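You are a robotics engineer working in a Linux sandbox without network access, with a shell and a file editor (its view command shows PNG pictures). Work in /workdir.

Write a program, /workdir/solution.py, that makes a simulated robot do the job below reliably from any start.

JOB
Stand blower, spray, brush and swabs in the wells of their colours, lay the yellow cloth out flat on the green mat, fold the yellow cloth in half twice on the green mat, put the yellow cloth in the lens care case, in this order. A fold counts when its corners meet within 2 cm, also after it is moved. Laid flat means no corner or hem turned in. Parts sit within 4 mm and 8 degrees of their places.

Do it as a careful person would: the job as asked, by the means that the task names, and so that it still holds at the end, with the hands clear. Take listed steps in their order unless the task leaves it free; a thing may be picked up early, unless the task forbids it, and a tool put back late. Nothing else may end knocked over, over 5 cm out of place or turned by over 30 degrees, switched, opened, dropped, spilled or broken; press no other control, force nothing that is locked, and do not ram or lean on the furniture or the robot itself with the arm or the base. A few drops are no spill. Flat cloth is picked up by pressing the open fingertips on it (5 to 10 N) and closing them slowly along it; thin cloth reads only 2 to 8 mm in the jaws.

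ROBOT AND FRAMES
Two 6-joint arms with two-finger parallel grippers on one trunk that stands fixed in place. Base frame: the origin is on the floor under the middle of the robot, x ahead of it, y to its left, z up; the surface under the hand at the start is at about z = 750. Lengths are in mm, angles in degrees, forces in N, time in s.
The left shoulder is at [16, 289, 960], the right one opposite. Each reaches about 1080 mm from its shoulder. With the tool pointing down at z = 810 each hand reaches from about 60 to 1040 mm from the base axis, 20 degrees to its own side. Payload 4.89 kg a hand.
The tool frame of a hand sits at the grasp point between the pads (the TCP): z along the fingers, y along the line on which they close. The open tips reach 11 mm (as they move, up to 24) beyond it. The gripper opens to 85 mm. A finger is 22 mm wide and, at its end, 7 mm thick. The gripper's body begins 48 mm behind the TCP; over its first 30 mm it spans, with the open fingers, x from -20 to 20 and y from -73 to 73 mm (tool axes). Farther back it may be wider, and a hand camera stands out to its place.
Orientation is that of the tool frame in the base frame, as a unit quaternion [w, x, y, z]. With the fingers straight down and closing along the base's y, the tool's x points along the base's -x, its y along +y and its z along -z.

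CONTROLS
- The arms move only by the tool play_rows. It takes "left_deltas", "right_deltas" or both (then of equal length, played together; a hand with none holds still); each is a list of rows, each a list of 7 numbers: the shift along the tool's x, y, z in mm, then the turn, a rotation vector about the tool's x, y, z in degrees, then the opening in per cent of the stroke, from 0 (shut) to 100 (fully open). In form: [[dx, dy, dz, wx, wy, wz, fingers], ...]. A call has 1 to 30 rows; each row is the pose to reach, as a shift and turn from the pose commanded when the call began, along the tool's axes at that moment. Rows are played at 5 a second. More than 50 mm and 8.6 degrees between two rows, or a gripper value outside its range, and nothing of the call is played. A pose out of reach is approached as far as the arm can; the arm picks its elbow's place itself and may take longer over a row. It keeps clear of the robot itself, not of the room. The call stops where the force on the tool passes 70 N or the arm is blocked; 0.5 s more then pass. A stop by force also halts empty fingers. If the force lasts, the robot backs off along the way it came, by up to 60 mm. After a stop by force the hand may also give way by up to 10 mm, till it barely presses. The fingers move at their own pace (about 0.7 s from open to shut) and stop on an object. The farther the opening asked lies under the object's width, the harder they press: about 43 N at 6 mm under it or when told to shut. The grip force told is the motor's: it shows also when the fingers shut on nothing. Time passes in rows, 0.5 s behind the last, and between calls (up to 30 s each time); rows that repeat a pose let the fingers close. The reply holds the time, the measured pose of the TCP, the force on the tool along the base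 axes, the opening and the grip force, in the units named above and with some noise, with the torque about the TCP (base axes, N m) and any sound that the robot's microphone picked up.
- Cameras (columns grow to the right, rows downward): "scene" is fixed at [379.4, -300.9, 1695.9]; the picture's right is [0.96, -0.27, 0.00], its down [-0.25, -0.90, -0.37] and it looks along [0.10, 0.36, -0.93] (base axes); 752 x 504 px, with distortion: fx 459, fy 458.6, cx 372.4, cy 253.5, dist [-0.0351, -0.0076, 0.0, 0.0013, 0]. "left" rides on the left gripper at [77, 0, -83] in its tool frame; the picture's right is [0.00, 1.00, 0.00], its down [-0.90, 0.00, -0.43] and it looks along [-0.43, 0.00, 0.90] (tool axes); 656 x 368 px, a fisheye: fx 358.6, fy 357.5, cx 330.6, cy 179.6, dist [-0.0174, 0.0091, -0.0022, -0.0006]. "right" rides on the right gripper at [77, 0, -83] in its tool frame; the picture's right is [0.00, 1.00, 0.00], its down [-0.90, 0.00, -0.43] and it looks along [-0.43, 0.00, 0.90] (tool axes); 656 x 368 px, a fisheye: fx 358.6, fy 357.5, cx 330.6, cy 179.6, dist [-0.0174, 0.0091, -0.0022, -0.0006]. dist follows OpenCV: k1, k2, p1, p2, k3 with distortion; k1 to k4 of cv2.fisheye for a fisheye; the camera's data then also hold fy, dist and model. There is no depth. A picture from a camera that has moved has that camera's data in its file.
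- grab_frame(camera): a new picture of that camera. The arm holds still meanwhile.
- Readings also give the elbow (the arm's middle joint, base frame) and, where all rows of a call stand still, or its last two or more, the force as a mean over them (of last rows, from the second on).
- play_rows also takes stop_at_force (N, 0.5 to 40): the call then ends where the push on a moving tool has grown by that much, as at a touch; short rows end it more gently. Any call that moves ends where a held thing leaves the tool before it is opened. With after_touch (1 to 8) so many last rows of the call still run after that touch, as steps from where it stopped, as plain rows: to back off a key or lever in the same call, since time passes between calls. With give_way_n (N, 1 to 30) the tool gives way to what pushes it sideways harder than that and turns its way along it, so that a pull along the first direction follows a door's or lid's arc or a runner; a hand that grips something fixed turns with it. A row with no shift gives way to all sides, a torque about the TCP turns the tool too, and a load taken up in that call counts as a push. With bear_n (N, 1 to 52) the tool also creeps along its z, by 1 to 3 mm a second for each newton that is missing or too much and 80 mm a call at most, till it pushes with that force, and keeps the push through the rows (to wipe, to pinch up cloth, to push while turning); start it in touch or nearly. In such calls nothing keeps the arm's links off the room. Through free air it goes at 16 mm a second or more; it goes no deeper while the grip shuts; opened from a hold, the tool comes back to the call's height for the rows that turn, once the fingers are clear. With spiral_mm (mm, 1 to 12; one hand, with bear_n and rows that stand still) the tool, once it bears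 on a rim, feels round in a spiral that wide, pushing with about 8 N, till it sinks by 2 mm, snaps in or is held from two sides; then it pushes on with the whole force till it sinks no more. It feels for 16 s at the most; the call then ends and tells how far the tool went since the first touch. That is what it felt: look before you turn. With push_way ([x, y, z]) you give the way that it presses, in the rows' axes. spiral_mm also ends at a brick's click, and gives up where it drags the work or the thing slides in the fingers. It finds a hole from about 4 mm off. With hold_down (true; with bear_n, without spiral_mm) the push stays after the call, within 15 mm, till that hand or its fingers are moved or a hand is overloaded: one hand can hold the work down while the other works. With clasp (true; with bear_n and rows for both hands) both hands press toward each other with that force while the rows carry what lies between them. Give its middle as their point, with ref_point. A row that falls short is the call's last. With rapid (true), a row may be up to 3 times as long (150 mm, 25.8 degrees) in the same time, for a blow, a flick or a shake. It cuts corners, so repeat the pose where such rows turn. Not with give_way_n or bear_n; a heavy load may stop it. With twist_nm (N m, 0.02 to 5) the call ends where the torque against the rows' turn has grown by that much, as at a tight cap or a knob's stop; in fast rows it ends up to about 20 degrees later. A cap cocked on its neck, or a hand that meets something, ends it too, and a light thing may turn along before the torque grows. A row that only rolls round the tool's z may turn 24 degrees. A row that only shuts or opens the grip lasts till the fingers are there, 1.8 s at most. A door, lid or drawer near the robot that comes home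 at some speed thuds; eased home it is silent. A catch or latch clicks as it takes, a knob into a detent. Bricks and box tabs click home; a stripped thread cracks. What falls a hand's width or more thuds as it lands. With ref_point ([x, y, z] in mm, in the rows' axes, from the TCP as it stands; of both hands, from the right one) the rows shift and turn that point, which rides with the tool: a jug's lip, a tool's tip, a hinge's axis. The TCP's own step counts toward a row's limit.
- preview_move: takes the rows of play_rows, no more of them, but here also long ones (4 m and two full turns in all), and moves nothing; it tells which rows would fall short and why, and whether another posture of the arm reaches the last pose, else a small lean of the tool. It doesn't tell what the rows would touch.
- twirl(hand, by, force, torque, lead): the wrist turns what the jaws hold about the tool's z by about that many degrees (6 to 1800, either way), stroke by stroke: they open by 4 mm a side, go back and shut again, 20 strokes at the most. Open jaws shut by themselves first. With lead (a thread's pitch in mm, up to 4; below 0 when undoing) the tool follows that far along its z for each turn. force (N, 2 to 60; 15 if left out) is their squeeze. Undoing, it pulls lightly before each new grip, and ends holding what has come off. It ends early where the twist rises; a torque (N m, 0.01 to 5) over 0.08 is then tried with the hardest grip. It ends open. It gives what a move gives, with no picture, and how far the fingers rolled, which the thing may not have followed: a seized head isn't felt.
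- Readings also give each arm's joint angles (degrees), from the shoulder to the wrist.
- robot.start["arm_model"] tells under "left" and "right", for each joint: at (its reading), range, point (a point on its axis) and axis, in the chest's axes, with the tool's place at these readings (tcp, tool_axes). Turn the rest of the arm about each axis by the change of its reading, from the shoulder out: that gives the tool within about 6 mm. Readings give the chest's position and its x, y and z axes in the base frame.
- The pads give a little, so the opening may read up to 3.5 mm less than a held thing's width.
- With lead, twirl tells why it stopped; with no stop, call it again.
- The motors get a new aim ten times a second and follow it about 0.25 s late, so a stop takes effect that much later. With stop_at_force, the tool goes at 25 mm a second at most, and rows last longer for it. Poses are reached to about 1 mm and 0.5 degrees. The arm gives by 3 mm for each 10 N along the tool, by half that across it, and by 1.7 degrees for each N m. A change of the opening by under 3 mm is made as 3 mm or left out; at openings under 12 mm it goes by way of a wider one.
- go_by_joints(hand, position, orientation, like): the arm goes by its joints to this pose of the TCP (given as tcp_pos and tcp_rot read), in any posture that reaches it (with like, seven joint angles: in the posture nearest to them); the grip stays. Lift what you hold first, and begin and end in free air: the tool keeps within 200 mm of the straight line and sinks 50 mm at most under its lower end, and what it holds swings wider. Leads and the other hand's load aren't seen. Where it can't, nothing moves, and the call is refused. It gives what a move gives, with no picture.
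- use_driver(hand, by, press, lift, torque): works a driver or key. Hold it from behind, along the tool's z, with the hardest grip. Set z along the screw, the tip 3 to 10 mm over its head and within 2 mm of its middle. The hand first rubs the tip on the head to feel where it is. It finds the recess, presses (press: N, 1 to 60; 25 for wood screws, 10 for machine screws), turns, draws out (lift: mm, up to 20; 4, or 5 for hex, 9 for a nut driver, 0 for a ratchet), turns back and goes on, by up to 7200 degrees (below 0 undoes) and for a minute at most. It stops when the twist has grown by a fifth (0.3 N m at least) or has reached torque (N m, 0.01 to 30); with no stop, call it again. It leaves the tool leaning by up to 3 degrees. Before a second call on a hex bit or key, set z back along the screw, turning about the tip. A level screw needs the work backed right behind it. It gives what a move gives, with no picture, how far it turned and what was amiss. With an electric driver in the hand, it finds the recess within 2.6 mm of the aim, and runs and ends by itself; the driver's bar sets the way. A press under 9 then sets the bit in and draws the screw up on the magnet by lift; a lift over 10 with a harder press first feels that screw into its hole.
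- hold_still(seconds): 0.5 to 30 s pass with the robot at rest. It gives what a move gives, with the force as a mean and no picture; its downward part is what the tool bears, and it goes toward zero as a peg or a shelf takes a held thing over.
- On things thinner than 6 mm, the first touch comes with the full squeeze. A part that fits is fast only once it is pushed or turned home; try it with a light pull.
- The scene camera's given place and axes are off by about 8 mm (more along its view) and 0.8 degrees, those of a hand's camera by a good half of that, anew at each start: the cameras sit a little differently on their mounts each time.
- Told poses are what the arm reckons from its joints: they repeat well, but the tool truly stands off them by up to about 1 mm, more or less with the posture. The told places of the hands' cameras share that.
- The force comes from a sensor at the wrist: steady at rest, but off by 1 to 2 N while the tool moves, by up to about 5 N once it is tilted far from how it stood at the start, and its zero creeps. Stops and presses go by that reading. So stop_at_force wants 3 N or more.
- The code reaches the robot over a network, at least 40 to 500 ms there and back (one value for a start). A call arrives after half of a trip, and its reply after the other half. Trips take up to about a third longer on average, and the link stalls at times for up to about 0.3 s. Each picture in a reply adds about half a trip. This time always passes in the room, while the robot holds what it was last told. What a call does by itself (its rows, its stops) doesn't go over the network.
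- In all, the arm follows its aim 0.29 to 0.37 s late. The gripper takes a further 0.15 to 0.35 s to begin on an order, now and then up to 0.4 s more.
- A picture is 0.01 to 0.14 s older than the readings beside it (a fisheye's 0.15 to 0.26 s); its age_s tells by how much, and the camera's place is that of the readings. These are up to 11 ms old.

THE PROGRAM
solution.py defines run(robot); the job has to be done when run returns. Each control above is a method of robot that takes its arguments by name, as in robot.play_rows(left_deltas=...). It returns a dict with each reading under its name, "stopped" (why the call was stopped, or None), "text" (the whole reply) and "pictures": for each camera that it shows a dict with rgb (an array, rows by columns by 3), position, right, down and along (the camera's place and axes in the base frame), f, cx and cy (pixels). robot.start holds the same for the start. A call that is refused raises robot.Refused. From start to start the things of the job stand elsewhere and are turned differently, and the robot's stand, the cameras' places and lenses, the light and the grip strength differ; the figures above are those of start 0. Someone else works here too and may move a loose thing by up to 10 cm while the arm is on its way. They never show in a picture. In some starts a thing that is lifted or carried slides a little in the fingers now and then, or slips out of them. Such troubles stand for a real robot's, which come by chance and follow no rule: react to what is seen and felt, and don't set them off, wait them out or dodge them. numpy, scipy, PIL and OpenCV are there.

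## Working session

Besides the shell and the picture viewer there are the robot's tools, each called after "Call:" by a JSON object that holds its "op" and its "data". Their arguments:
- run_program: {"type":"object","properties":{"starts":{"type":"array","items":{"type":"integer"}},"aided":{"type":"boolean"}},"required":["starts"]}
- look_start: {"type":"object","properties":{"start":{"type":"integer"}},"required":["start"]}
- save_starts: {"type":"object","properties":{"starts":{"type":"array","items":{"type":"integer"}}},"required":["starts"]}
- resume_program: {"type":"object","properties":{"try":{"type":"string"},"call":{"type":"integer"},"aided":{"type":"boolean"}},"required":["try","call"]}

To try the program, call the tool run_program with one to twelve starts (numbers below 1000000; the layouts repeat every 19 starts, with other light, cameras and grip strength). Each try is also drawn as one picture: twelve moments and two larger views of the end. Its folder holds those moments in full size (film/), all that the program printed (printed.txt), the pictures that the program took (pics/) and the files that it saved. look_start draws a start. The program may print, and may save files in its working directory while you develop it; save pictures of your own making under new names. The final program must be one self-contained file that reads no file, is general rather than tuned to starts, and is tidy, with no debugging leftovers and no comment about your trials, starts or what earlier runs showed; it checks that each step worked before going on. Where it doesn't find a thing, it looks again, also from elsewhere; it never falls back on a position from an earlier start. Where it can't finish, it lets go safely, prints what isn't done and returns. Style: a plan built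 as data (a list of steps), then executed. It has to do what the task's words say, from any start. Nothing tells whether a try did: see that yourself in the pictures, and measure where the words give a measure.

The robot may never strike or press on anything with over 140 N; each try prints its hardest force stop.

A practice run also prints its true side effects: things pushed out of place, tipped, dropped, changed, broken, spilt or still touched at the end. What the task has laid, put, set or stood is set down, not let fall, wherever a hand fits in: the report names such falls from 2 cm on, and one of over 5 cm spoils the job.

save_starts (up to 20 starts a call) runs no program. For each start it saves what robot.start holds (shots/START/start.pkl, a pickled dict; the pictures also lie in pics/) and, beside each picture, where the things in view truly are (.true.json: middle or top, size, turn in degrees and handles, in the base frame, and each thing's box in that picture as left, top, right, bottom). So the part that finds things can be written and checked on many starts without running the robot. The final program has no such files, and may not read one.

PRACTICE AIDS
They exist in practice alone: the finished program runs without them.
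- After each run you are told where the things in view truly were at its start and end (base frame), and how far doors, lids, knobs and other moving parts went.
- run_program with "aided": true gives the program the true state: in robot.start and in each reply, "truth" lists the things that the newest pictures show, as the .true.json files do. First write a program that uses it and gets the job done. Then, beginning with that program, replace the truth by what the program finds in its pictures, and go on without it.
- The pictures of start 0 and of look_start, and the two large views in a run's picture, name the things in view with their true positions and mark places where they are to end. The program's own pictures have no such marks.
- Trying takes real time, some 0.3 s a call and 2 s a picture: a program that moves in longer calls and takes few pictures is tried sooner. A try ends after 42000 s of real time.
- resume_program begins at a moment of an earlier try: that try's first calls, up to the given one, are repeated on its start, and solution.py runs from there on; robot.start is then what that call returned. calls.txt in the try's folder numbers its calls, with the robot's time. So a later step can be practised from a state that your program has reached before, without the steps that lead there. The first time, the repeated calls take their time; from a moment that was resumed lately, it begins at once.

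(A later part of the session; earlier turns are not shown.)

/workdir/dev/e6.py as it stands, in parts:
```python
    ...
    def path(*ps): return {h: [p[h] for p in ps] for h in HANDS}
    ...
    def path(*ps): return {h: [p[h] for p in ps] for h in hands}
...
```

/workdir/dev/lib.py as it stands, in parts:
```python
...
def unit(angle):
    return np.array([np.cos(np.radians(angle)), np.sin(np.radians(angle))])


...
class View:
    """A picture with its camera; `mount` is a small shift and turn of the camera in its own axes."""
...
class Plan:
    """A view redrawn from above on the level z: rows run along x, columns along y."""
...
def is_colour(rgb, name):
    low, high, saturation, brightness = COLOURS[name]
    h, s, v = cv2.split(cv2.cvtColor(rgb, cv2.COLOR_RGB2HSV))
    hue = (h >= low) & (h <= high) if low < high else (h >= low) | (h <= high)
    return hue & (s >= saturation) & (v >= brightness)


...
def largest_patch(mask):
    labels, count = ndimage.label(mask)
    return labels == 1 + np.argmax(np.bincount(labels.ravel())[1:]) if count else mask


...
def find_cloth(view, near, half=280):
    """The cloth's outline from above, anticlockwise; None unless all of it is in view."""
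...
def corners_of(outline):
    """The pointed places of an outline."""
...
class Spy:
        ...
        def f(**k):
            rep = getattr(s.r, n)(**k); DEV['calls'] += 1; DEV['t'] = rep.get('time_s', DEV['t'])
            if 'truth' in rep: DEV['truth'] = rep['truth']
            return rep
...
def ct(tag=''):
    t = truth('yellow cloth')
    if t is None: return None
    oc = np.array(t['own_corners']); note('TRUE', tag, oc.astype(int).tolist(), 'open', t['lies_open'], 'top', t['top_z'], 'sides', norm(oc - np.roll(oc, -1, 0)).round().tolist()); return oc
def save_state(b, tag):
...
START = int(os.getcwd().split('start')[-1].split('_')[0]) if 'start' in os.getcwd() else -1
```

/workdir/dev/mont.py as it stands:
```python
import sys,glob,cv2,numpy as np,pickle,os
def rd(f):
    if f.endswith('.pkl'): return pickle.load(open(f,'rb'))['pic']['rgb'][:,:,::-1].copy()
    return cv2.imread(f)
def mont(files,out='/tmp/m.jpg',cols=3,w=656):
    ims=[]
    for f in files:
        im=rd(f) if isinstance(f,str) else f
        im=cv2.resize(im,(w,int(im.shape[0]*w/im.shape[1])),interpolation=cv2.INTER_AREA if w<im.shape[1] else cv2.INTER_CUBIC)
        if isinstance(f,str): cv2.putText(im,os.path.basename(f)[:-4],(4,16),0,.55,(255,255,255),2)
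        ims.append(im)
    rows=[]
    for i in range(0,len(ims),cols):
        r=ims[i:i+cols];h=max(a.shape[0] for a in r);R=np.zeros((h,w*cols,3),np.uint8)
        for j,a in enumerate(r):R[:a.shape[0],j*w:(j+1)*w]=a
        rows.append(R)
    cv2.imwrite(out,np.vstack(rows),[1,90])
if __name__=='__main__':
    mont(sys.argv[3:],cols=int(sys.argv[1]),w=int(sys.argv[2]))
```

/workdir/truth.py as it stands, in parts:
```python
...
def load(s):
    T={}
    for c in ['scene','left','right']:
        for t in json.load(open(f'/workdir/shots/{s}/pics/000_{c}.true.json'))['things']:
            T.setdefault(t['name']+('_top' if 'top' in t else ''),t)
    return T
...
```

Call:
{"op": "run_program", "data": {"starts": [1,14,28,31,49,42,64,73], "aided": true}}

```text
start 1: the program ran to its end; ended at 302 s after 99 calls; force stops 0; side effects: none; picture: runs/007_start1/film.png
truly, at the start (base frame, mm): lens care case middle [565.0, 178.0, 766.0], turned 69.0 degrees; orange air blower middle [445.0, -235.0, 799.0], turned 171.0 degrees; blue spray bottle middle [514.0, -248.0, 791.0], turned 105.0 degrees; green lens brush middle [437.0, -326.0, 794.0], turned -83.0 degrees; purple swab tube middle [509.0, -396.0, 787.0], turned -1.0 degrees; yellow cloth middle [639.0, -291.0, 763.0], its own corners [[627.0, -197.0, 751.0], [578.0, -267.0, 751.0], [566.0, -381.0, 751.0], [752.0, -284.0, 751.0]], 40% lying open; green mat top [544.0, 10.0, 752.0], turned -90.0 degrees; lens care case top [600.0, 164.0, 757.0], turned 69.0 degrees; lens cap middle [783.0, -433.0, 822.0], turned -78.0 degrees; focus ring middle [792.0, -431.0, 822.0], turned to 20.0 degrees (shut 0.0, open 120.0); tilt foot middle [826.0, -356.0, 857.0], turned -77.0 degrees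; console power button middle [824.0, 57.0, 788.0], slid to -0.0 (shut 0.0, open 2.0); rubber foot middle [831.0, -222.0, 868.0], turned -78.0 degrees; red video plug middle [568.0, -703.0, 756.0], turned 0.0 degrees; red video plug middle [526.0, -703.0, 756.0], turned 0.0 degrees; projector middle [917.0, -320.0, 810.0], turned -78.0 degrees
truly, at the end (base frame, mm): lens care case middle [565.0, 178.0, 766.0], turned 69.0 degrees; orange air blower middle [449.0, 151.0, 806.0], turned 102.0 degrees; blue spray bottle middle [516.0, -7.0, 767.0], turned 161.0 degrees; green lens brush middle [437.0, -326.0, 794.0], turned -83.0 degrees; purple swab tube middle [509.0, -396.0, 787.0], turned -1.0 degrees; yellow cloth middle [639.0, -291.0, 763.0], its own corners [[627.0, -197.0, 751.0], [578.0, -267.0, 751.0], [566.0, -381.0, 751.0], [752.0, -284.0, 751.0]], 40% lying open; green mat top [544.0, 10.0, 752.0], turned -90.0 degrees; lens care case top [600.0, 164.0, 757.0], turned 69.0 degrees; folded orange t-shirt middle [258.0, 740.0, 771.0], turned 1.0 degrees; folded orange t-shirt middle [255.0, 731.0, 750.0], turned -1.0 degrees
truly, parts that move: focus ring turns from 0 (shut) to 120 (open) degrees: 20 at the start, 20 to 20 on the way, 20 at the end; console power button slides from 0 (shut) to 2 (open) mm: -0 at the start, -0 to -0 on the way, -0 at the end
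exception

start 14: the program ran to its end; ended at 317 s after 158 calls; force stops 0; side effects: none; picture: runs/007_start14/film.png
truly, at the start (base frame, mm): lens care case middle [593.0, 179.0, 766.0], turned 41.0 degrees; orange air blower middle [369.0, -424.0, 799.0], turned -86.0 degrees; blue spray bottle middle [392.0, -312.0, 791.0], turned 153.0 degrees; green lens brush middle [392.0, -261.0, 794.0], turned -102.0 degrees; purple swab tube middle [485.0, -331.0, 787.0], turned 89.0 degrees; yellow cloth middle [565.0, -315.0, 765.0], its own corners [[552.0, -213.0, 751.0], [506.0, -296.0, 751.0], [501.0, -393.0, 788.0], [642.0, -314.0, 751.0]], 32% lying open; green mat top [494.0, 10.0, 752.0], turned -90.0 degrees; lens care case top [618.0, 151.0, 757.0], turned 41.0 degrees; lens cap middle [733.0, -433.0, 822.0], turned -78.0 degrees; focus ring middle [742.0, -431.0, 822.0], turned to 20.0 degrees (shut 0.0, open 120.0); tilt foot middle [776.0, -356.0, 857.0], turned -78.0 degrees; rubber foot middle [830.0, -445.0, 868.0], turned -78.0 degrees; rubber foot middle [781.0, -222.0, 868.0], turned -78.0 degrees; console power button middle [774.0, 57.0, 788.0], slid to -0.0 (shut 0.0, open 2.0); projector middle [867.0, -320.0, 810.0], turned -78.0 degrees; rubber foot middle [985.0, -411.0, 868.0], turned -78.0 degrees
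truly, at the end (base frame, mm): lens care case middle [513.0, 309.0, 765.0], turned 41.0 degrees; orange air blower middle [397.0, 337.0, 804.0], turned -86.0 degrees; blue spray bottle middle [435.0, 370.0, 797.0], turned 89.0 degrees; green lens brush middle [468.0, 400.0, 799.0], turned -104.0 degrees; purple swab tube middle [651.0, 361.0, 764.0], turned -100.0 degrees; yellow cloth middle [550.0, -2.0, 757.0], its own corners [[413.0, -17.0, 753.0], [607.0, -145.0, 753.0], [484.0, 17.0, 753.0], [575.0, 111.0, 755.0]], 60% lying open; green mat top [494.0, 10.0, 752.0], turned -90.0 degrees; lens care case top [538.0, 281.0, 756.0], turned 41.0 degrees; console power button middle [774.0, 57.0, 788.0], slid to -0.0 (shut 0.0, open 2.0); rubber foot middle [781.0, -222.0, 868.0], turned -78.0 degrees
truly, parts that move: focus ring turns from 0 (shut) to 120 (open) degrees: 20 at the start, 20 to 20 on the way, 20 at the end; console power button slides from 0 (shut) to 2 (open) mm: -0 at the start, -0 to -0 on the way, -0 at the end
exception

start 28: the program ran to its end; ended at 335 s after 150 calls; force stops 0; side effects: lk cloth is still touched; picture: runs/007_start28/film.png
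truly, at the start (base frame, mm): lens care case middle [654.0, 270.0, 766.0], turned -32.0 degrees; orange air blower middle [741.0, -389.0, 799.0], turned -37.0 degrees; blue spray bottle middle [555.0, -219.0, 791.0], turned 171.0 degrees; green lens brush middle [639.0, -288.0, 794.0], turned -128.0 degrees; purple swab tube middle [632.0, -375.0, 787.0], turned -41.0 degrees; yellow cloth middle [724.0, -220.0, 764.0], its own corners [[700.0, -135.0, 751.0], [674.0, -226.0, 751.0], [705.0, -349.0, 751.0], [828.0, -178.0, 752.0]], 43% lying open; green mat top [644.0, 60.0, 752.0], turned -90.0 degrees; lens care case top [634.0, 239.0, 757.0], turned -32.0 degrees; lens cap middle [883.0, -383.0, 822.0], turned -78.0 degrees; focus ring middle [892.0, -381.0, 822.0], turned to 20.0 degrees (shut 0.0, open 120.0); tilt foot middle [926.0, -306.0, 857.0], turned -78.0 degrees; red video plug middle [626.0, -653.0, 756.0], turned 0.0 degrees; red video plug middle [668.0, -653.0, 756.0], turned 0.0 degrees; white power plug middle [583.0, -653.0, 755.0], turned 0.0 degrees; white power plug middle [541.0, -653.0, 755.0], turned 0.0 degrees; projector middle [1017.0, -270.0, 810.0], turned -78.0 degrees
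truly, at the end (base frame, mm): lens care case middle [654.0, 385.0, 765.0], turned -32.0 degrees; orange air blower middle [649.0, 503.0, 804.0], turned -2.0 degrees; blue spray bottle middle [691.0, 477.0, 797.0], turned -137.0 degrees; green lens brush middle [729.0, 453.0, 799.0], turned -95.0 degrees; purple swab tube middle [767.0, 429.0, 792.0], turned -8.0 degrees; yellow cloth middle [628.0, 45.0, 761.0], its own corners [[612.0, 162.0, 757.0], [599.0, -16.0, 753.0], [661.0, -102.0, 753.0], [686.0, 11.0, 753.0]], 49% lying open; green mat top [644.0, 60.0, 752.0], turned -90.0 degrees; lens care case top [634.0, 353.0, 756.0], turned -32.0 degrees; console power button middle [924.0, 107.0, 788.0], slid to -0.0 (shut 0.0, open 2.0); rubber foot middle [931.0, -172.0, 868.0], turned -78.0 degrees; tilt foot middle [926.0, -306.0, 857.0], turned -78.0 degrees; lens cap middle [883.0, -383.0, 822.0], turned -78.0 degrees; focus ring middle [892.0, -381.0, 822.0], turned to 20.0 degrees (shut 0.0, open 120.0); projector middle [1017.0, -270.0, 810.0], turned -78.0 degrees; games console middle [1058.0, 215.0, 777.0], turned -90.0 degrees
truly, parts that move: focus ring turns from 0 (shut) to 120 (open) degrees: 20 at the start, 20 to 20 on the way, 20 at the end; brown spares box lid flap turns from 90 (shut) to 0 (open) degrees: 0 at the start, 0 to 0 on the way, 0 at the end; brown spares box right lid wing turns from 90 (shut) to 0 (open) degrees: 0 at the start, 0 to 0 on the way, 0 at the end; console power button slides from 0 (shut) to 2 (open) mm: -0 at the start, -0 to -0 on the way, -0 at the end
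exception

start 31: the program ran to its end; ended at 236 s after 63 calls; force stops 0; side effects: none; picture: runs/007_start31/film.png
truly, at the start (base frame, mm): lens care case middle [568.0, 440.0, 764.0], turned 29.0 degrees; orange air blower middle [442.0, -82.0, 799.0], turned 28.0 degrees; blue spray bottle middle [467.0, -241.0, 791.0], turned 10.0 degrees; green lens brush middle [458.0, -306.0, 794.0], turned 118.0 degrees; purple swab tube middle [526.0, -274.0, 787.0], turned 155.0 degrees; yellow cloth middle [633.0, -184.0, 764.0], its own corners [[625.0, -79.0, 751.0], [574.0, -158.0, 751.0], [568.0, -264.0, 781.0], [713.0, -185.0, 751.0]], 34% lying open; green mat top [544.0, 110.0, 752.0], turned -90.0 degrees; lens care case top [587.0, 407.0, 755.0], turned 29.0 degrees; lens cap middle [783.0, -333.0, 822.0], turned -78.0 degrees; tilt foot middle [826.0, -256.0, 857.0], turned -78.0 degrees; focus ring middle [792.0, -331.0, 822.0], turned to 20.0 degrees (shut 0.0, open 120.0); rubber foot middle [831.0, -122.0, 868.0], turned -78.0 degrees; rubber foot middle [880.0, -345.0, 868.0], turned -78.0 degrees; console power button middle [824.0, 157.0, 788.0], slid to -0.0 (shut 0.0, open 2.0); remote control middle [770.0, 550.0, 759.0], turned -6.0 degrees; projector middle [917.0, -220.0, 810.0], turned -78.0 degrees
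truly, at the end (base frame, mm): lens care case middle [568.0, 440.0, 764.0], turned 29.0 degrees; orange air blower middle [425.0, 262.0, 775.0], turned 29.0 degrees; blue spray bottle middle [467.0, -241.0, 791.0], turned 10.0 degrees; green lens brush middle [458.0, -306.0, 794.0], turned 118.0 degrees; purple swab tube middle [526.0, -274.0, 787.0], turned 155.0 degrees; yellow cloth middle [633.0, -184.0, 764.0], its own corners [[625.0, -79.0, 751.0], [574.0, -158.0, 751.0], [568.0, -264.0, 781.0], [713.0, -185.0, 751.0]], 34% lying open; green mat top [544.0, 110.0, 752.0], turned -90.0 degrees; lens care case top [587.0, 407.0, 755.0], turned 29.0 degrees; tilt foot middle [826.0, -256.0, 857.0], turned -78.0 degrees; lens cap middle [783.0, -333.0, 822.0], turned -78.0 degrees; focus ring middle [792.0, -331.0, 822.0], turned to 20.0 degrees (shut 0.0, open 120.0); remote control middle [770.0, 550.0, 759.0], turned -6.0 degrees
truly, parts that move: focus ring turns from 0 (shut) to 120 (open) degrees: 20 at the start, 20 to 20 on the way, 20 at the end; console power button slides from 0 (shut) to 2 (open) mm: -0 at the start, -0 to -0 on the way, -0 at the end
exception

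start 49: the program ran to its end; ended at 392 s after 166 calls; force stops 0; side effects: lk cloth is still touched; picture: runs/007_start49/film.png
truly, at the start (base frame, mm): lens care case middle [635.0, 244.0, 766.0], turned -118.0 degrees; orange air blower middle [485.0, -208.0, 799.0], turned -145.0 degrees; blue spray bottle middle [476.0, -395.0, 791.0], turned -52.0 degrees; green lens brush middle [478.0, -319.0, 794.0], turned -140.0 degrees; purple swab tube middle [405.0, -113.0, 787.0], turned 56.0 degrees; yellow cloth middle [648.0, -225.0, 767.0], its own corners [[638.0, -135.0, 751.0], [592.0, -211.0, 751.0], [638.0, -351.0, 788.0], [716.0, -186.0, 753.0]], 37% lying open; green mat top [544.0, 60.0, 752.0], turned -90.0 degrees; lens care case top [602.0, 262.0, 757.0], turned -118.0 degrees; lens cap middle [783.0, -383.0, 822.0], turned -78.0 degrees; focus ring middle [792.0, -381.0, 822.0], turned to 20.0 degrees (shut 0.0, open 120.0); tilt foot middle [826.0, -306.0, 857.0], turned -78.0 degrees; rubber foot middle [880.0, -395.0, 868.0], turned -78.0 degrees; rubber foot middle [831.0, -172.0, 868.0], turned -78.0 degrees; red video plug middle [568.0, -653.0, 756.0], turned 0.0 degrees; red video plug middle [526.0, -653.0, 756.0], turned 0.0 degrees; white power plug middle [483.0, -653.0, 755.0], turned 0.0 degrees
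truly, at the end (base frame, mm): lens care case middle [677.0, 362.0, 765.0], turned -130.0 degrees; orange air blower middle [797.0, 351.0, 804.0], turned -155.0 degrees; blue spray bottle middle [764.0, 314.0, 797.0], turned -51.0 degrees; green lens brush middle [736.0, 279.0, 800.0], turned -136.0 degrees; purple swab tube middle [707.0, 246.0, 794.0], turned 61.0 degrees; yellow cloth middle [538.0, 51.0, 756.0], its own corners [[432.0, 151.0, 764.0], [414.0, -65.0, 753.0], [659.0, -66.0, 753.0], [648.0, 122.0, 753.0]], 85% lying open; green mat top [544.0, 60.0, 752.0], turned -90.0 degrees; lens care case top [648.0, 386.0, 756.0], turned -130.0 degrees; console power button middle [827.0, 126.0, 788.0], slid to -0.0 (shut 0.0, open 2.0); rubber foot middle [831.0, -172.0, 868.0], turned -78.0 degrees
truly, parts that move: focus ring turns from 0 (shut) to 120 (open) degrees: 20 at the start, 20 to 20 on the way, 20 at the end; console power button slides from 0 (shut) to 2 (open) mm: -0 at the start, -0 to -0 on the way, -0 at the end
exception

start 42: the program ran to its end; ended at 268 s after 118 calls; force stops 0; side effects: none; picture: runs/007_start42/film.png
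truly, at the start (base frame, mm): lens care case middle [523.0, 428.0, 764.0], turned 93.0 degrees; orange air blower middle [439.0, -151.0, 799.0], turned -53.0 degrees; blue spray bottle middle [507.0, -338.0, 791.0], turned -77.0 degrees; green lens brush middle [398.0, -89.0, 794.0], turned 117.0 degrees; purple swab tube middle [481.0, -261.0, 787.0], turned 85.0 degrees; yellow cloth middle [589.0, -212.0, 765.0], its own corners [[587.0, -122.0, 751.0], [534.0, -188.0, 751.0], [537.0, -277.0, 759.0], [685.0, -175.0, 753.0]], 35% lying open; green mat top [494.0, 110.0, 752.0], turned -90.0 degrees; lens care case top [560.0, 430.0, 755.0], turned 93.0 degrees; tilt foot middle [776.0, -256.0, 857.0], turned -78.0 degrees; lens cap middle [733.0, -333.0, 822.0], turned -78.0 degrees; focus ring middle [742.0, -331.0, 822.0], turned to 20.0 degrees (shut 0.0, open 120.0); rubber foot middle [830.0, -345.0, 868.0], turned -78.0 degrees; rubber foot middle [781.0, -122.0, 868.0], turned -78.0 degrees; projector middle [867.0, -220.0, 810.0], turned -78.0 degrees; console power button middle [774.0, 157.0, 788.0], slid to -0.0 (shut 0.0, open 2.0); dust filter middle [865.0, -75.0, 817.0], turned -78.0 degrees
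truly, at the end (base frame, mm): lens care case middle [525.0, 430.0, 764.0], turned 93.0 degrees; orange air blower middle [431.0, 357.0, 804.0], turned -47.0 degrees; blue spray bottle middle [427.0, 408.0, 796.0], turned -64.0 degrees; green lens brush middle [425.0, 453.0, 799.0], turned 114.0 degrees; purple swab tube middle [424.0, 497.0, 792.0], turned 85.0 degrees; yellow cloth middle [484.0, 88.0, 762.0], its own corners [[451.0, 219.0, 753.0], [430.0, 64.0, 755.0], [442.0, -6.0, 766.0], [559.0, 77.0, 753.0]], 39% lying open; green mat top [494.0, 110.0, 752.0], turned -90.0 degrees; lens care case top [562.0, 432.0, 755.0], turned 93.0 degrees; rubber foot middle [781.0, -122.0, 868.0], turned -78.0 degrees; console power button middle [774.0, 157.0, 788.0], slid to -0.0 (shut 0.0, open 2.0); tilt foot middle [776.0, -256.0, 857.0], turned -78.0 degrees; dust filter middle [865.0, -75.0, 817.0], turned -78.0 degrees; lens cap middle [733.0, -333.0, 822.0], turned -78.0 degrees; focus ring middle [742.0, -331.0, 822.0], turned to 20.0 degrees (shut 0.0, open 120.0); projector middle [867.0, -220.0, 810.0], turned -78.0 degrees
truly, parts that move: focus ring turns from 0 (shut) to 120 (open) degrees: 20 at the start, 20 to 20 on the way, 20 at the end; console power button slides from 0 (shut) to 2 (open) mm: -0 at the start, -0 to -0 on the way, -0 at the end
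exception

start 64: the program ran to its end; ended at 351 s after 165 calls; force stops 0; side effects: none; picture: runs/007_start64/film.png
truly, at the start (base frame, mm): lens care case middle [563.0, 177.0, 766.0], turned -19.0 degrees; orange air blower middle [471.0, -236.0, 799.0], turned 100.0 degrees; blue spray bottle middle [474.0, -469.0, 791.0], turned -47.0 degrees; green lens brush middle [466.0, -300.0, 794.0], turned 124.0 degrees; purple swab tube middle [518.0, -341.0, 787.0], turned -135.0 degrees; yellow cloth middle [618.0, -301.0, 767.0], its own corners [[630.0, -200.0, 751.0], [580.0, -280.0, 751.0], [547.0, -411.0, 751.0], [713.0, -287.0, 755.0]], 35% lying open; green mat top [544.0, 10.0, 752.0], turned -90.0 degrees; lens care case top [551.0, 142.0, 757.0], turned -19.0 degrees; lens cap middle [783.0, -433.0, 822.0], turned -78.0 degrees; focus ring middle [792.0, -431.0, 822.0], turned to 20.0 degrees (shut 0.0, open 120.0); tilt foot middle [826.0, -356.0, 857.0], turned -77.0 degrees; red video plug middle [568.0, -703.0, 756.0], turned 0.0 degrees; red video plug middle [526.0, -703.0, 756.0], turned 0.0 degrees; white power plug middle [483.0, -703.0, 755.0], turned 0.0 degrees; projector middle [917.0, -320.0, 810.0], turned -78.0 degrees; white power plug middle [441.0, -703.0, 755.0], turned 0.0 degrees
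truly, at the end (base frame, mm): lens care case middle [562.0, 325.0, 765.0], turned -19.0 degrees; orange air blower middle [530.0, 439.0, 804.0], turned 145.0 degrees; blue spray bottle middle [577.0, 423.0, 797.0], turned -1.0 degrees; green lens brush middle [620.0, 409.0, 799.0], turned 176.0 degrees; purple swab tube middle [662.0, 394.0, 792.0], turned -140.0 degrees; yellow cloth middle [556.0, -24.0, 766.0], its own corners [[479.0, -44.0, 772.0], [495.0, -55.0, 755.0], [586.0, -115.0, 763.0], [582.0, -21.0, 753.0]], 29% lying open; green mat top [544.0, 10.0, 752.0], turned -90.0 degrees; lens care case top [550.0, 290.0, 756.0], turned -19.0 degrees; folded orange t-shirt middle [258.0, 740.0, 771.0], turned 1.0 degrees; folded orange t-shirt middle [255.0, 731.0, 750.0], turned -1.0 degrees; console power button middle [824.0, 57.0, 788.0], slid to -0.0 (shut 0.0, open 2.0); rubber foot middle [831.0, -222.0, 868.0], turned -78.0 degrees
truly, parts that move: focus ring turns from 0 (shut) to 120 (open) degrees: 20 at the start, 20 to 20 on the way, 20 at the end; console power button slides from 0 (shut) to 2 (open) mm: -0 at the start, -0 to -0 on the way, -0 at the end

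start 73: the program ran to its end; ended at 403 s after 178 calls; force stops 0; side effects: none; picture: runs/007_start73/film.png
truly, at the start (base frame, mm): lens care case middle [718.0, 335.0, 764.0], turned -176.0 degrees; orange air blower middle [590.0, -203.0, 799.0], turned -51.0 degrees; blue spray bottle middle [669.0, -206.0, 791.0], turned -21.0 degrees; green lens brush middle [670.0, -489.0, 794.0], turned 11.0 degrees; purple swab tube middle [626.0, -326.0, 787.0], turned 119.0 degrees; yellow cloth middle [785.0, -330.0, 765.0], its own corners [[777.0, -229.0, 751.0], [725.0, -305.0, 751.0], [754.0, -456.0, 770.0], [852.0, -302.0, 751.0]], 38% lying open; green mat top [694.0, 10.0, 752.0], turned -90.0 degrees; lens care case top [715.0, 373.0, 755.0], turned -176.0 degrees; lens cap middle [933.0, -433.0, 822.0], turned -78.0 degrees; focus ring middle [942.0, -431.0, 822.0], turned to 20.0 degrees (shut 0.0, open 120.0); tilt foot middle [976.0, -356.0, 857.0], turned -78.0 degrees; console power button middle [974.0, 57.0, 788.0], slid to -0.0 (shut 0.0, open 2.0)
truly, at the end (base frame, mm): lens care case middle [720.0, 336.0, 764.0], turned -176.0 degrees; orange air blower middle [796.0, 243.0, 804.0], turned -46.0 degrees; blue spray bottle middle [746.0, 240.0, 796.0], turned -19.0 degrees; green lens brush middle [700.0, 236.0, 799.0], turned 15.0 degrees; purple swab tube middle [656.0, 233.0, 792.0], turned 122.0 degrees; yellow cloth middle [697.0, -3.0, 755.0], its own corners [[586.0, 87.0, 753.0], [573.0, -113.0, 753.0], [820.0, -125.0, 753.0], [790.0, 82.0, 760.0]], 88% lying open; green mat top [694.0, 10.0, 752.0], turned -90.0 degrees; lens care case top [717.0, 374.0, 755.0], turned -176.0 degrees; folded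 orange t-shirt middle [408.0, 740.0, 771.0], turned 1.0 degrees; folded orange t-shirt middle [405.0, 731.0, 750.0], turned -1.0 degrees; brown spares box right lid wing middle [125.0, 656.0, 741.0], turned to 0.0 degrees (shut 90.0, open 0.0); brown spares box lid flap middle [221.0, 755.0, 741.0], turned to 0.0 degrees (shut 90.0, open 0.0); brown spares box lid middle [122.0, 755.0, 741.0], turned to -0.0 degrees (shut 90.0, open 0.0); console power button middle [974.0, 57.0, 788.0], slid to -0.0 (shut 0.0, open 2.0); rubber foot middle [981.0, -222.0, 868.0], turned -78.0 degrees
truly, parts that move: focus ring turns from 0 (shut) to 120 (open) degrees: 20 at the start, 20 to 20 on the way, 20 at the end; console power button slides from 0 (shut) to 2 (open) mm: -0 at the start, -0 to -0 on the way, -0 at the end; brown spares box right lid wing turns from 90 (shut) to 0 (open) degrees: 0 at the start, 0 to 0 on the way, 0 at the end; brown spares box lid flap turns from 90 (shut) to 0 (open) degrees: 0 at the start, 0 to 0 on the way, 0 at the end; brown spares box lid turns from 90 (shut) to 0 (open) degrees: -0 at the start, -0 to -0 on the way, -0 at the end; brown spares box right back ear turns from 90 (shut) to 0 (open) degrees: 0 at the start, 0 to 0 on the way, 0 at the end
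```

```bash
cd /workdir/runs; ls -d 007*; cat > /workdir/dev/lg.sh <<'E'
#!/bin/bash
# lg.sh RUN START [pattern]
grep -v "move None" /workdir/runs/$1_start$2/log.txt | grep -v "\] view" | sed 's/the force on the tool changed by as much as was asked; the commanded pose now lies on the row.s line, as far along as the tool got/TOUCH/; s/array//g; s/np.float64//g; s/  */ /g' | grep -E "${3:-.}" | cut -c1-${4:-230}
E
chmod +x /workdir/dev/lg.sh; for s in 1 14 31; do echo == $s; /workdir/dev/lg.sh 007 $s "depth|spiral|stands|DONE|stopped|left the|Trouble|Error" 330 | grep -v TOUCH | head -24; done
```

```text
007_start1
007_start14
007_start28
007_start31
007_start42
007_start49
007_start64
007_start73
== 1
[23 65.2|208] depth 15.0
[27 70.2|224] stands [0.11 0.33]
[27 70.2|224] DONE blower
[35 87.1|270] move stopped in row 12 (right hand): the held thing left the tool; the commanded pose is now the measured one {} ('right', ([512.4, 47.8, 845.9]), ([ 0.3, 0.3, -0.7]), 23.1)
 for it in ITEMS: stand_item(b, it); note('DONE', it.name)
 raise Trouble(f'the {item.name} does not stand in its well')
<run_path>.Trouble: the spray does not stand in its well
== 14
[23 59.5|235] depth 16.0
[27 63.6|249] stands [-0.05 1.33]
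[27 63.6|249] DONE blower
[38 86.5|327] depth 16.2
[42 91.2|342] stands [0.96 1.57]
[42 91.2|342] DONE spray
[53 112.9|430] depth 2.3
[54 121.0|482] move stopped in row 3 (right hand): it sank and bears again, or is held from two sides; the commanded pose is now the measured one {'bear_n': 9, 'spiral_mm': 5} ('right', ([547.9, 273.4, 806. ]), ([-0.2, 0.9, 0.9]), 22.0)
[54 121.0|482] spiral 16.0 [ 0.69 1.65 -25. ] time_s: 121.0 | left_tcp_pos: [339.7, 519.7, 1030.7] | left_tcp_rot: [0.001, 0.0, 1.0, 0.001] | left_contact_force: [0.0, 0.4, 0.0] | left_mean force: [-0.47, -0.11, -0.39] | left_moment: [-0.05, 0.02, 0.01] | left_width: 85.2 | left_grasp_force: 0.1 | left_joint angles: [-46.4, -31.
[58 125.8|503] stands [1.46 2.99]
[58 125.8|503] DONE brush
[70 155.2|624] depth 16.5
[74 159.8|649] stands [2.75 5.98]
[76 165.0|665] stands [ 6.71 -0.26]
[98 206.0|804] depth 24.2
[102 210.6|822] stands [11.98 11.03]
[104 215.8|838] stands [ 0.97 -4.85]
[104 215.8|838] DONE swabs
[158 317.1|1523] move stopped in row 15 (left hand): the arm was blocked (arm near the other arm); the commanded pose is now the measured one {} ('left', ([478. , 69.2, 918.8]), ([ 0.7, -0.6, -1.2]), 30.4) ('right', ([425.9, -18.3, 936.5]), ([-0.4, -0.3, -1.5]), 30.4)
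 raise Blocked(stopped)
<run_path>.Blocked: stopped in row 15 (left hand): the arm was blocked (arm near the other arm); the commanded pose is now the measured one
== 31
[20 57.5|211] move stopped in row 14 (left hand): the held thing left the tool; the commanded pose is now the measured one {} ('left', ([470.3, 290.1, 833.4]), ([0.1, 0.1, 0.6]), 32.7)
 for it in ITEMS: stand_item(b, it); note('DONE', it.name)
 raise Trouble(f'the {item.name} does not stand in its well')
<run_path>.Trouble: the blower does not stand in its well
```

```bash
cd /workdir/dev; R=../runs; ls $R/007_start14/ | tr '\n' ' '; python3 mont.py 3 600 $R/007_start14/v068*.pkl $R/007_start14/v074*.pkl $R/007_start14/v076*.pkl $R/007_start14/v096*.pkl $R/007_start14/v102*.pkl $R/007_start14/v104*.pkl $(ls $R/007_start1/v04*right.pkl | head -1) $(ls $R/007_start31/v02*left.pkl | tail -1)  $(ls $R/007_start14/v11*left.pkl | head -1); ./lg.sh 007 14 "item swabs|case|well" 120 | tail -22
```

```text
calls.txt film film.png log.txt pics printed.txt solution.py state_dragged.pkl state_room.pkl state_spread0.pkl state_survey.pkl v014_right.pkl v016_right.pkl v021_right.pkl v027_right.pkl v029_right.pkl v031_right.pkl v036_right.pkl v042_right.pkl v044_right.pkl v046_right.pkl v051_right.pkl v058_right.pkl v061_left.pkl v063_left.pkl v068_left.pkl v074_left.pkl v076_left.pkl v078_left.pkl v080_scene.pkl v082_left.pkl v084_right.pkl v087_left.pkl v089_left.pkl v091_left.pkl v096_left.pkl v102_left.pkl v104_left.pkl v106_left.pkl v108_left.pkl v109_scene.pkl v111_left.pkl v121_left.pkl v124_right.pkl v135_right.pkl v144_left.pkl v145_right.pkl v146_scene.pkl v148_left.pkl v149_right.pkl v155_right.pkl v157_right.pkl [11 13.1|107] item swabs [ 485. -331.] 0.72
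[21 54.8|218] well [592.7 180.43 41.74 0.32] [-0.31 0.1 ] 0.67
[36 81.7|311] well [592.89 180.47 41.6 0.16] [ 0. -0.] 0.59
[51 108.9|410] well [592.4 180.42 41.7 0.09] [ 0.04 -0.03] 0.71
[61 136.4|541] item swabs [ 485.44 -330.43] 0.83
[63 138.2|551] item swabs [ 484.77 -331.21] 0.93
[68 150.2|600] well [593.09 180.31 41.35 1.03] [0. 0.] 0.78
[74 159.8|649] item swabs [587.46 307.01] 0.52
[76 165.0|665] case [592.13 181.1 41.41] 2.84 0.88
[76 165.0|665] item swabs [587.36 298.79] 0.35
[78 167.5|675] case [592.37 181.14 41.4 ] 2.84 0.9
[84 176.7|711] item swabs [665. 354.] 0.39
[87 188.5|741] item swabs [633.53 358.2 ] 0.45
[89 190.4|749] item swabs [627.61 356.67] 0.41
[91 192.2|755] item swabs [633.8 359.89] 0.41
[96 200.9|788] well [592.04 180.07 40.63 1.02] [0. 0.] 0.77
[102 210.6|822] item swabs [588.91 306.91] 0.46
[104 215.8|838] case [592.46 181.13 41.45] 2.85 0.91
[104 215.8|838] item swabs [584.61 297.81] 0.38
[106 218.3|847] case [592.12 180.83 41.45] 2.75 0.82
[111 225.6|870] case [592.4 180.75 41.42] 2.91 0.89
[121 244.3|947] case [512.1 310.94 41.49] 2.08 0.69
```

View /tmp/m.jpg

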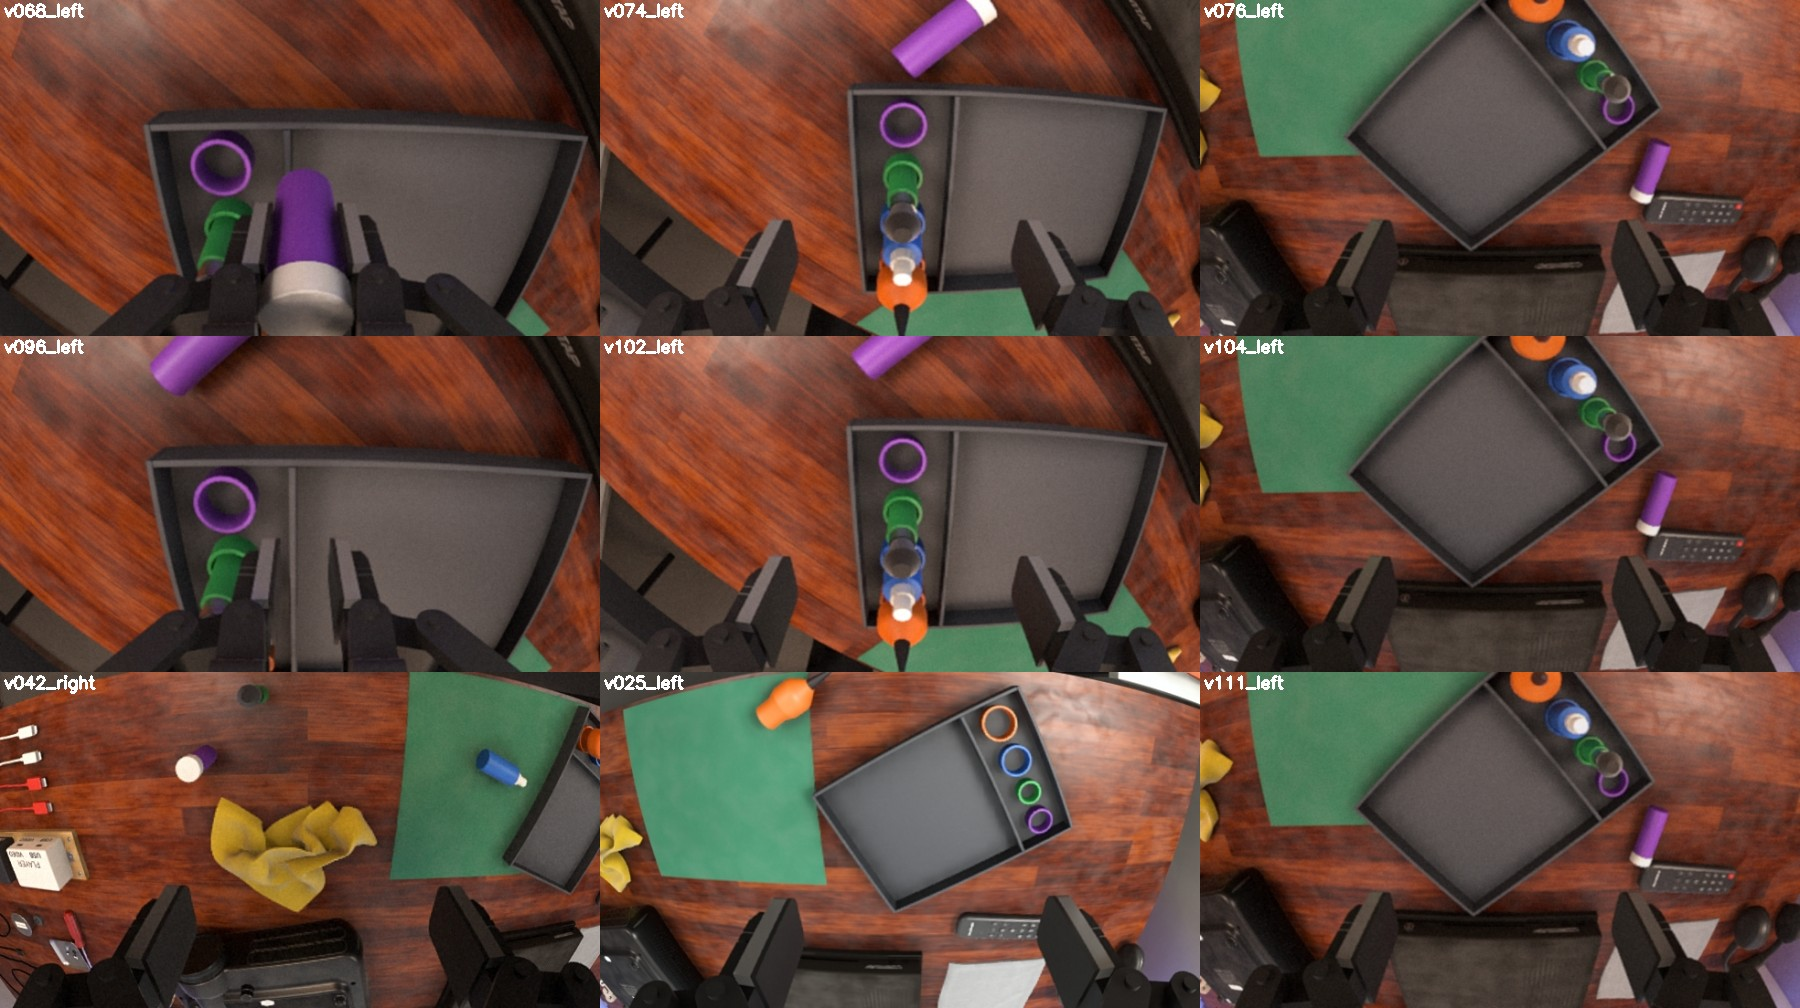

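```bash
cd /workdir/runs; grep -E "^\[(6[4-9]|7[0-3]) " 007_start14/log.txt | sed 's/array//g; s/  */ /g' | cut -c1-260; for s in 14 28 49 42 64 73; do echo == $s; ../dev/lg.sh 007 $s "TRUE|PINCH|TAUT|Error|Blocked:|Slipped|rect|grips" 200 | grep -v "laid\|grips"| sed 's/, 7[0-9][0-9]\]/]/g' | cut -c1-170; done
```

```text
[64 139.4|555] move None {} ('left', ([ 485.7, -331.1, 852.3]), ([ 0.2, -0.5, 0.3]), 49.2)
[65 142.3|564] move None {'stop_at_force': 5} ('left', ([ 485.6, -331.2, 797.6]), ([ 0.3, -0.3, 0. ]), 49.2)
[66 144.1|570] move None {} ('left', ([ 485.7, -331.2, 797.8]), ([ 0.1, -0.3, -0.1]), 26.0)
[67 150.2|597] move None {} ('left', ([612.1, 266.7, 845. ]), ([ 0.5, -0.1, -0.9]), 26.0)
[68 150.2|600] view left
[68 150.2|600] well [593.09 180.31 41.35 1.03] [0. 0.] 0.78
[69 152.4|610] move None {} ('left', ([581.3, 301.3, 828.4]), ([ 0.3, -0.5, -0.4]), 26.0)
[70 155.2|624] move stopped in row 11 (left hand): the force on the tool changed by as much as was asked; the commanded pose now lies on the row's line, as far along as the tool got {'stop_at_force': 5} ('left', ([581.5, 301.4, 803.5]), ([ 0.8, 0. , -0.3]), 26
[70 155.2|624] depth 16.5
[71 156.9|633] move None {} ('left', ([581.5, 301.4, 803.4]), ([ 0.5, 0.2, -1.1]), 37.6)
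[72 158.3|639] move None {} ('left', ([580.8, 301.4, 864. ]), ([-0.2, -0.1, -0.8]), 37.6)
[73 159.8|647] move None {} ('left', ([580.8, 301.2, 914.6]), ([ 0.1, -0.8, -0.8]), 84.8)
== 14
[124 250.7|964] TRUE heap [[552, -213], [506, -296], [501, -393], [642, -314]] open 0.32 top 797.0 sides [95.0, 104.0, 166.0, 135.0]
[129 263.7|1096] PINCH [2.8]
[135 275.1|1201] TRUE dragged [[474, 119], [413, -74], [441, -72], [580, -7]] open 0.47 top 785.0 sides [202.0, 32.0, 154.0, 165.0]
[140 285.9|1274] PINCH [2.4, 1.6]
[142 292.4|1341] TAUT 261.5 2.4 1.6 [ 0.3 -0.2 0.1] [-0.8 0.2 -0.6]
[146 293.7|1360] TRUE r0hang [[413, -7, 894], [436, -145, 1044], [537, 20, 921], [431, 129, 1018]] open 0.49 top 1059.0 sides [205.0, 229.0, 180.0, 185.0]
[157 313.4|1514] TRUE spread0 [[413, -17], [607, -145], [484, 17], [575, 111]] open 0.6 top 777.0 sides [232.0, 203.0, 131.0, 206.0]
<run_path>.Blocked: stopped in row 15 (left hand): the arm was blocked (arm near the other arm); the commanded pose is now the measured one
== 28
[134 292.8|1121] TRUE heap [[700, -135], [674, -226], [705, -349], [828, -178]] open 0.43 top 801.0 sides [95.0, 127.0, 211.0, 135.0]
[139 306.9|1246] PINCH [4.0]
[145 318.6|1332] TRUE dragged [[610, 161], [599, -16], [661, -111], [688, 11]] open 0.52 top 780.0 sides [177.0, 113.0, 125.0, 169.0]
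 raise Slipped(stopped)
<run_path>.Slipped: stopped in row 2 (right hand): the held thing left the tool; the commanded pose is now the measured one
== 49
[130 303.5|1185] TRUE heap [[638, -135], [592, -211], [638, -351], [716, -186]] open 0.37 top 808.0 sides [89.0, 152.0, 186.0, 93.0]
[135 317.4|1301] PINCH [2.4]
[141 330.0|1398] TRUE dragged [[513, 167], [500, -46], [553, -116], [630, 48]] open 0.48 top 795.0 sides [216.0, 88.0, 182.0, 167.0]
[146 347.9|1546] PINCH [2.4, 1.5]
[148 353.1|1623] TAUT 176.9 2.4 1.5 [-0.4 -1.9 -0.5] [ 0.2 2. -0.3]
[152 354.5|1648] TRUE r0hang [[497, 124, 871], [458, -28, 820], [489, -60, 1049], [480, 119, 1046]] open 0.18 top 1074.0 sides [165.0, 233.0, 179.0, 176.0]
[161 377.0|1795] TRUE spread0 [[424, 144], [422, -69], [667, -57], [650, 119]] open 0.85 top 785.0 sides [213.0, 245.0, 177.0, 227.0]
 raise Slipped(stopped)
<run_path>.Slipped: stopped in row 2 (right hand): the held thing left the tool; the commanded pose is now the measured one
== 42
[83 194.5|707] TRUE heap [[587, -122], [534, -188], [537, -277], [685, -175]] open 0.35 top 802.0 sides [85.0, 89.0, 180.0, 111.0]
[88 207.8|842] PINCH [2.7]
[94 219.6|954] TRUE dragged [[463, 215], [437, 73], [448, -6], [557, 71]] open 0.38 top 790.0 sides [144.0, 81.0, 134.0, 172.0]
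[99 235.1|1102] PINCH [0.0, 3.0]
[105 246.0|1162] TRUE spread0 [[463, 216], [436, 72], [451, -9], [559, 77]] open 0.37 top 789.0 sides [147.0, 84.0, 139.0, 169.0]
[110 255.1|1201] PINCH [0.0, 0.0]
[118 267.8|1301] TRUE spread1 [[451, 219], [430, 64], [442, -6], [559, 77]] open 0.39 top 786.0 sides [156.0, 72.0, 144.0, 178.0]
numpy.exceptions.AxisError: axis 0 is out of bounds for of dimension 0
== 64
[106 223.2|899] TRUE heap [[630, -200], [580, -280], [547, -411], [713, -287]] open 0.35 top 810.0 sides [94.0, 135.0, 207.0, 120.0]
[111 233.2|1009] PINCH [4.0]
[117 244.4|1117] TRUE dragged [[523, 104], [517, -70], [498, -119], [614, -29]] open 0.38 top 795.0 sides [174.0, 53.0, 147.0, 162.0]
[122 262.1|1268] PINCH [1.5, 2.4]
[124 267.8|1323] TAUT 175.61 1.5 2.4 [ 0.2 -2.1 0.8] [ 0.4 1.3 -0.5]
[128 269.1|1339] TRUE r0hang [[493, 99, 837], [468, -117, 827], [475, -114, 1041], [508, 100, 1052]] open 0.1 top 1058.0 sides [218.0, 214.0, 217.0, 216.0]
[137 287.7|1487] TRUE spread0 [[419, 111], [436, -129], [672, -119], [664, 122]] open 0.98 top 763.0 sides [241.0, 236.0, 241.0, 245.0]
[137 287.7|1487] rect [548.57 -3.32] [251.57 244.56] 3.15
[142 302.9|1629] PINCH [2.9, 2.4]
[145 306.4|1670] TRUE drape hang [[426, 91], [411, -139], [443, -150], [429, 91]] open 0.13 top 897.0 sides [231.0, 36.0, 242.0, 8.0]
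[152 322.1|1785] TRUE fold1 [[485, 96], [509, -139], [506, -147], [487, 97]] open 0.49 top 767.0 sides [236.0, 9.0, 245.0, 2.0]
[152 322.1|1785] rect [552.13 -20.87] [128.27 253.09] 4.0
[157 336.2|1933] PINCH [2.0]
[159 339.4|1977] TRUE drape hang [[497, -153], [526, -169], [570, -126], [582, -21]] open 0.16 top 909.0 sides [33.0, 72.0, 106.0, 162.0]
[165 351.4|2114] TRUE fold2 [[479, -44], [495, -55], [586, -115], [582, -21]] open 0.29 top 796.0 sides [26.0, 109.0, 95.0, 107.0]
[165 351.4|2114] rect [549.08 -15.65] [166.55 146.8 ] -23.25
== 73
[107 248.6|946] TRUE heap [[777, -229], [725, -305], [754, -456], [852, -302]] open 0.38 top 800.0 sides [92.0, 155.0, 184.0, 105.0]
[112 262.6|1089] PINCH [1.9]
[118 274.9|1189] TRUE dragged [[659, 102], [611, -21], [706, -173], [765, -40]] open 0.51 top 795.0 sides [132.0, 179.0, 146.0, 177.0]
[123 292.6|1351] PINCH [1.9, 2.2]
[125 297.0|1407] TAUT 121.61 1.9 2.2 [ 0.3 -2.9 0. ] [-0.1 3.2 -0.3]
[129 298.4|1442] TRUE r0hang [[653, 110, 857], [621, -51, 834], [631, -88, 1045], [688, 35, 1012]] open 0.14 top 1062.0 sides [166.0, 214.0, 140.0, 176.0]
[138 318.9|1622] TRUE spread0 [[607, 90], [589, -46], [803, -86], [781, 16]] open 0.67 top 772.0 sides [137.0, 218.0, 104.0, 189.0]
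[143 329.8|1696] PINCH [2.2, 2.2]
[145 334.2|1742] TAUT 119.31 2.2 2.2 [ 0.4 -1.4 0.2] [-0.2 2.3 -0.7]
[149 335.6|1769] TRUE r1hang [[627, 57, 1050], [631, -84, 1046], [642, -100, 835], [622, 55, 819]] open 0.11 top 1061.0 sides [141.0, 212.0, 157.0, 231.0]
[158 357.8|1946] TRUE spread1 [[815, 55], [821, -85], [601, -99], [591, 45]] open 0.72 top 784.0 sides [140.0, 220.0, 145.0, 224.0]
[163 373.9|2101] PINCH [1.5, 1.9]
[165 380.2|2158] TAUT 202.62 1.5 1.9 [ 0.7 -1. -0.4] [ 0.1 2.2 -0.3]
[169 381.6|2182] TRUE r2hang [[668, 77, 841], [644, -105, 824], [633, -126, 1060], [620, 90, 1047]] open 0.1 top 1062.0 sides [184.0, 237.0, 217.0, 212.0]
[178 402.5|2315] TRUE spread2 [[586, 87], [573, -113], [820, -125], [790, 82]] open 0.88 top 780.0 sides [200.0, 247.0, 209.0, 204.0]
```

```bash
cd /workdir/dev; cat > cm.py <<'E'
# cm.py COLS files...: top views (x up, y left) with true corners and found corners
import sys; sys.path.insert(0,'/workdir')
from lib import *
def tile(f,half=190,step=1.0,z=754):
    d=pickle.load(open(f,'rb')); v=View(d['pic'],d['mount'],d['gap'])
    t=[x for x in (d['truth'] or []) if x['name']=='yellow cloth']
    if t: c=np.array(t[0]['centre'][:2])
    else:
        p=Plan(v,[600,0],500,z,4.0); c=p.xy[largest_patch(is_colour(p.rgb,'yellow'))].mean(0)
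    p=Plan(v,c,half,z,step); im=np.ascontiguousarray(p.rgb[::-1,::-1]); n=len(im)-1
    px=lambda q:(int(n-(q[1]-p.origin[1])/step),int(n-(q[0]-p.origin[0])/step))
    if t:
        for k,q in enumerate(t[0]['own_corners']):
            cv2.circle(im,px(q),3,(255,0,0),-1); cv2.putText(im,str(k),px(q),0,0.5,(255,255,255),1)
    o=find_cloth(v,c,300)
    if o is not None:
        for k in corners_of(o):
            if k.angle<125: cv2.line(im,px(k.tip),px(k.tip-unit(k.inward)*12),(0,0,255),2)
    cv2.putText(im,f.split('/')[-2][4:]+' '+f.split('/')[-1][:4]+(' %.2f'%t[0]['lies_open'] if t else ''),(4,16),0,0.5,(255,255,255),1)
    return im
def sheet(ims,cols):
    ims=ims+[ims[0]*0]*(-len(ims)%cols)
    cv2.imwrite('/tmp/m.jpg',np.vstack([np.hstack(ims[i:i+cols]) for i in range(0,len(ims),cols)])[...,::-1])
def seen_files(run,s,pat='outline'):
    import re,glob
    out=[]
    for l in open(f'/workdir/runs/{run}_start{s}/log.txt'):
        if re.search(r'\] '+pat,l): out+=glob.glob(f'/workdir/runs/{run}_start{s}/v{int(l[1:].split()[0]):03d}_*.pkl')
    return out
if __name__=='__main__':
    cols=int(sys.argv[1]); fs=[]
    for a in sys.argv[2:]:
        if ':' in a:
            r,s,*k=a.split(':'); f=seen_files(r,s); fs+=f[int(k[0]):(int(k[1]) if len(k)>1 else None)] if k else f
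        else: fs.append(a)
    sheet([tile(f) for f in fs],cols)
E
python3 cm.py 5 007:64:1 007:73:1 007:49:1 007:14:1 007:42:1:3 007:28:1
```

```text
(no output)
```

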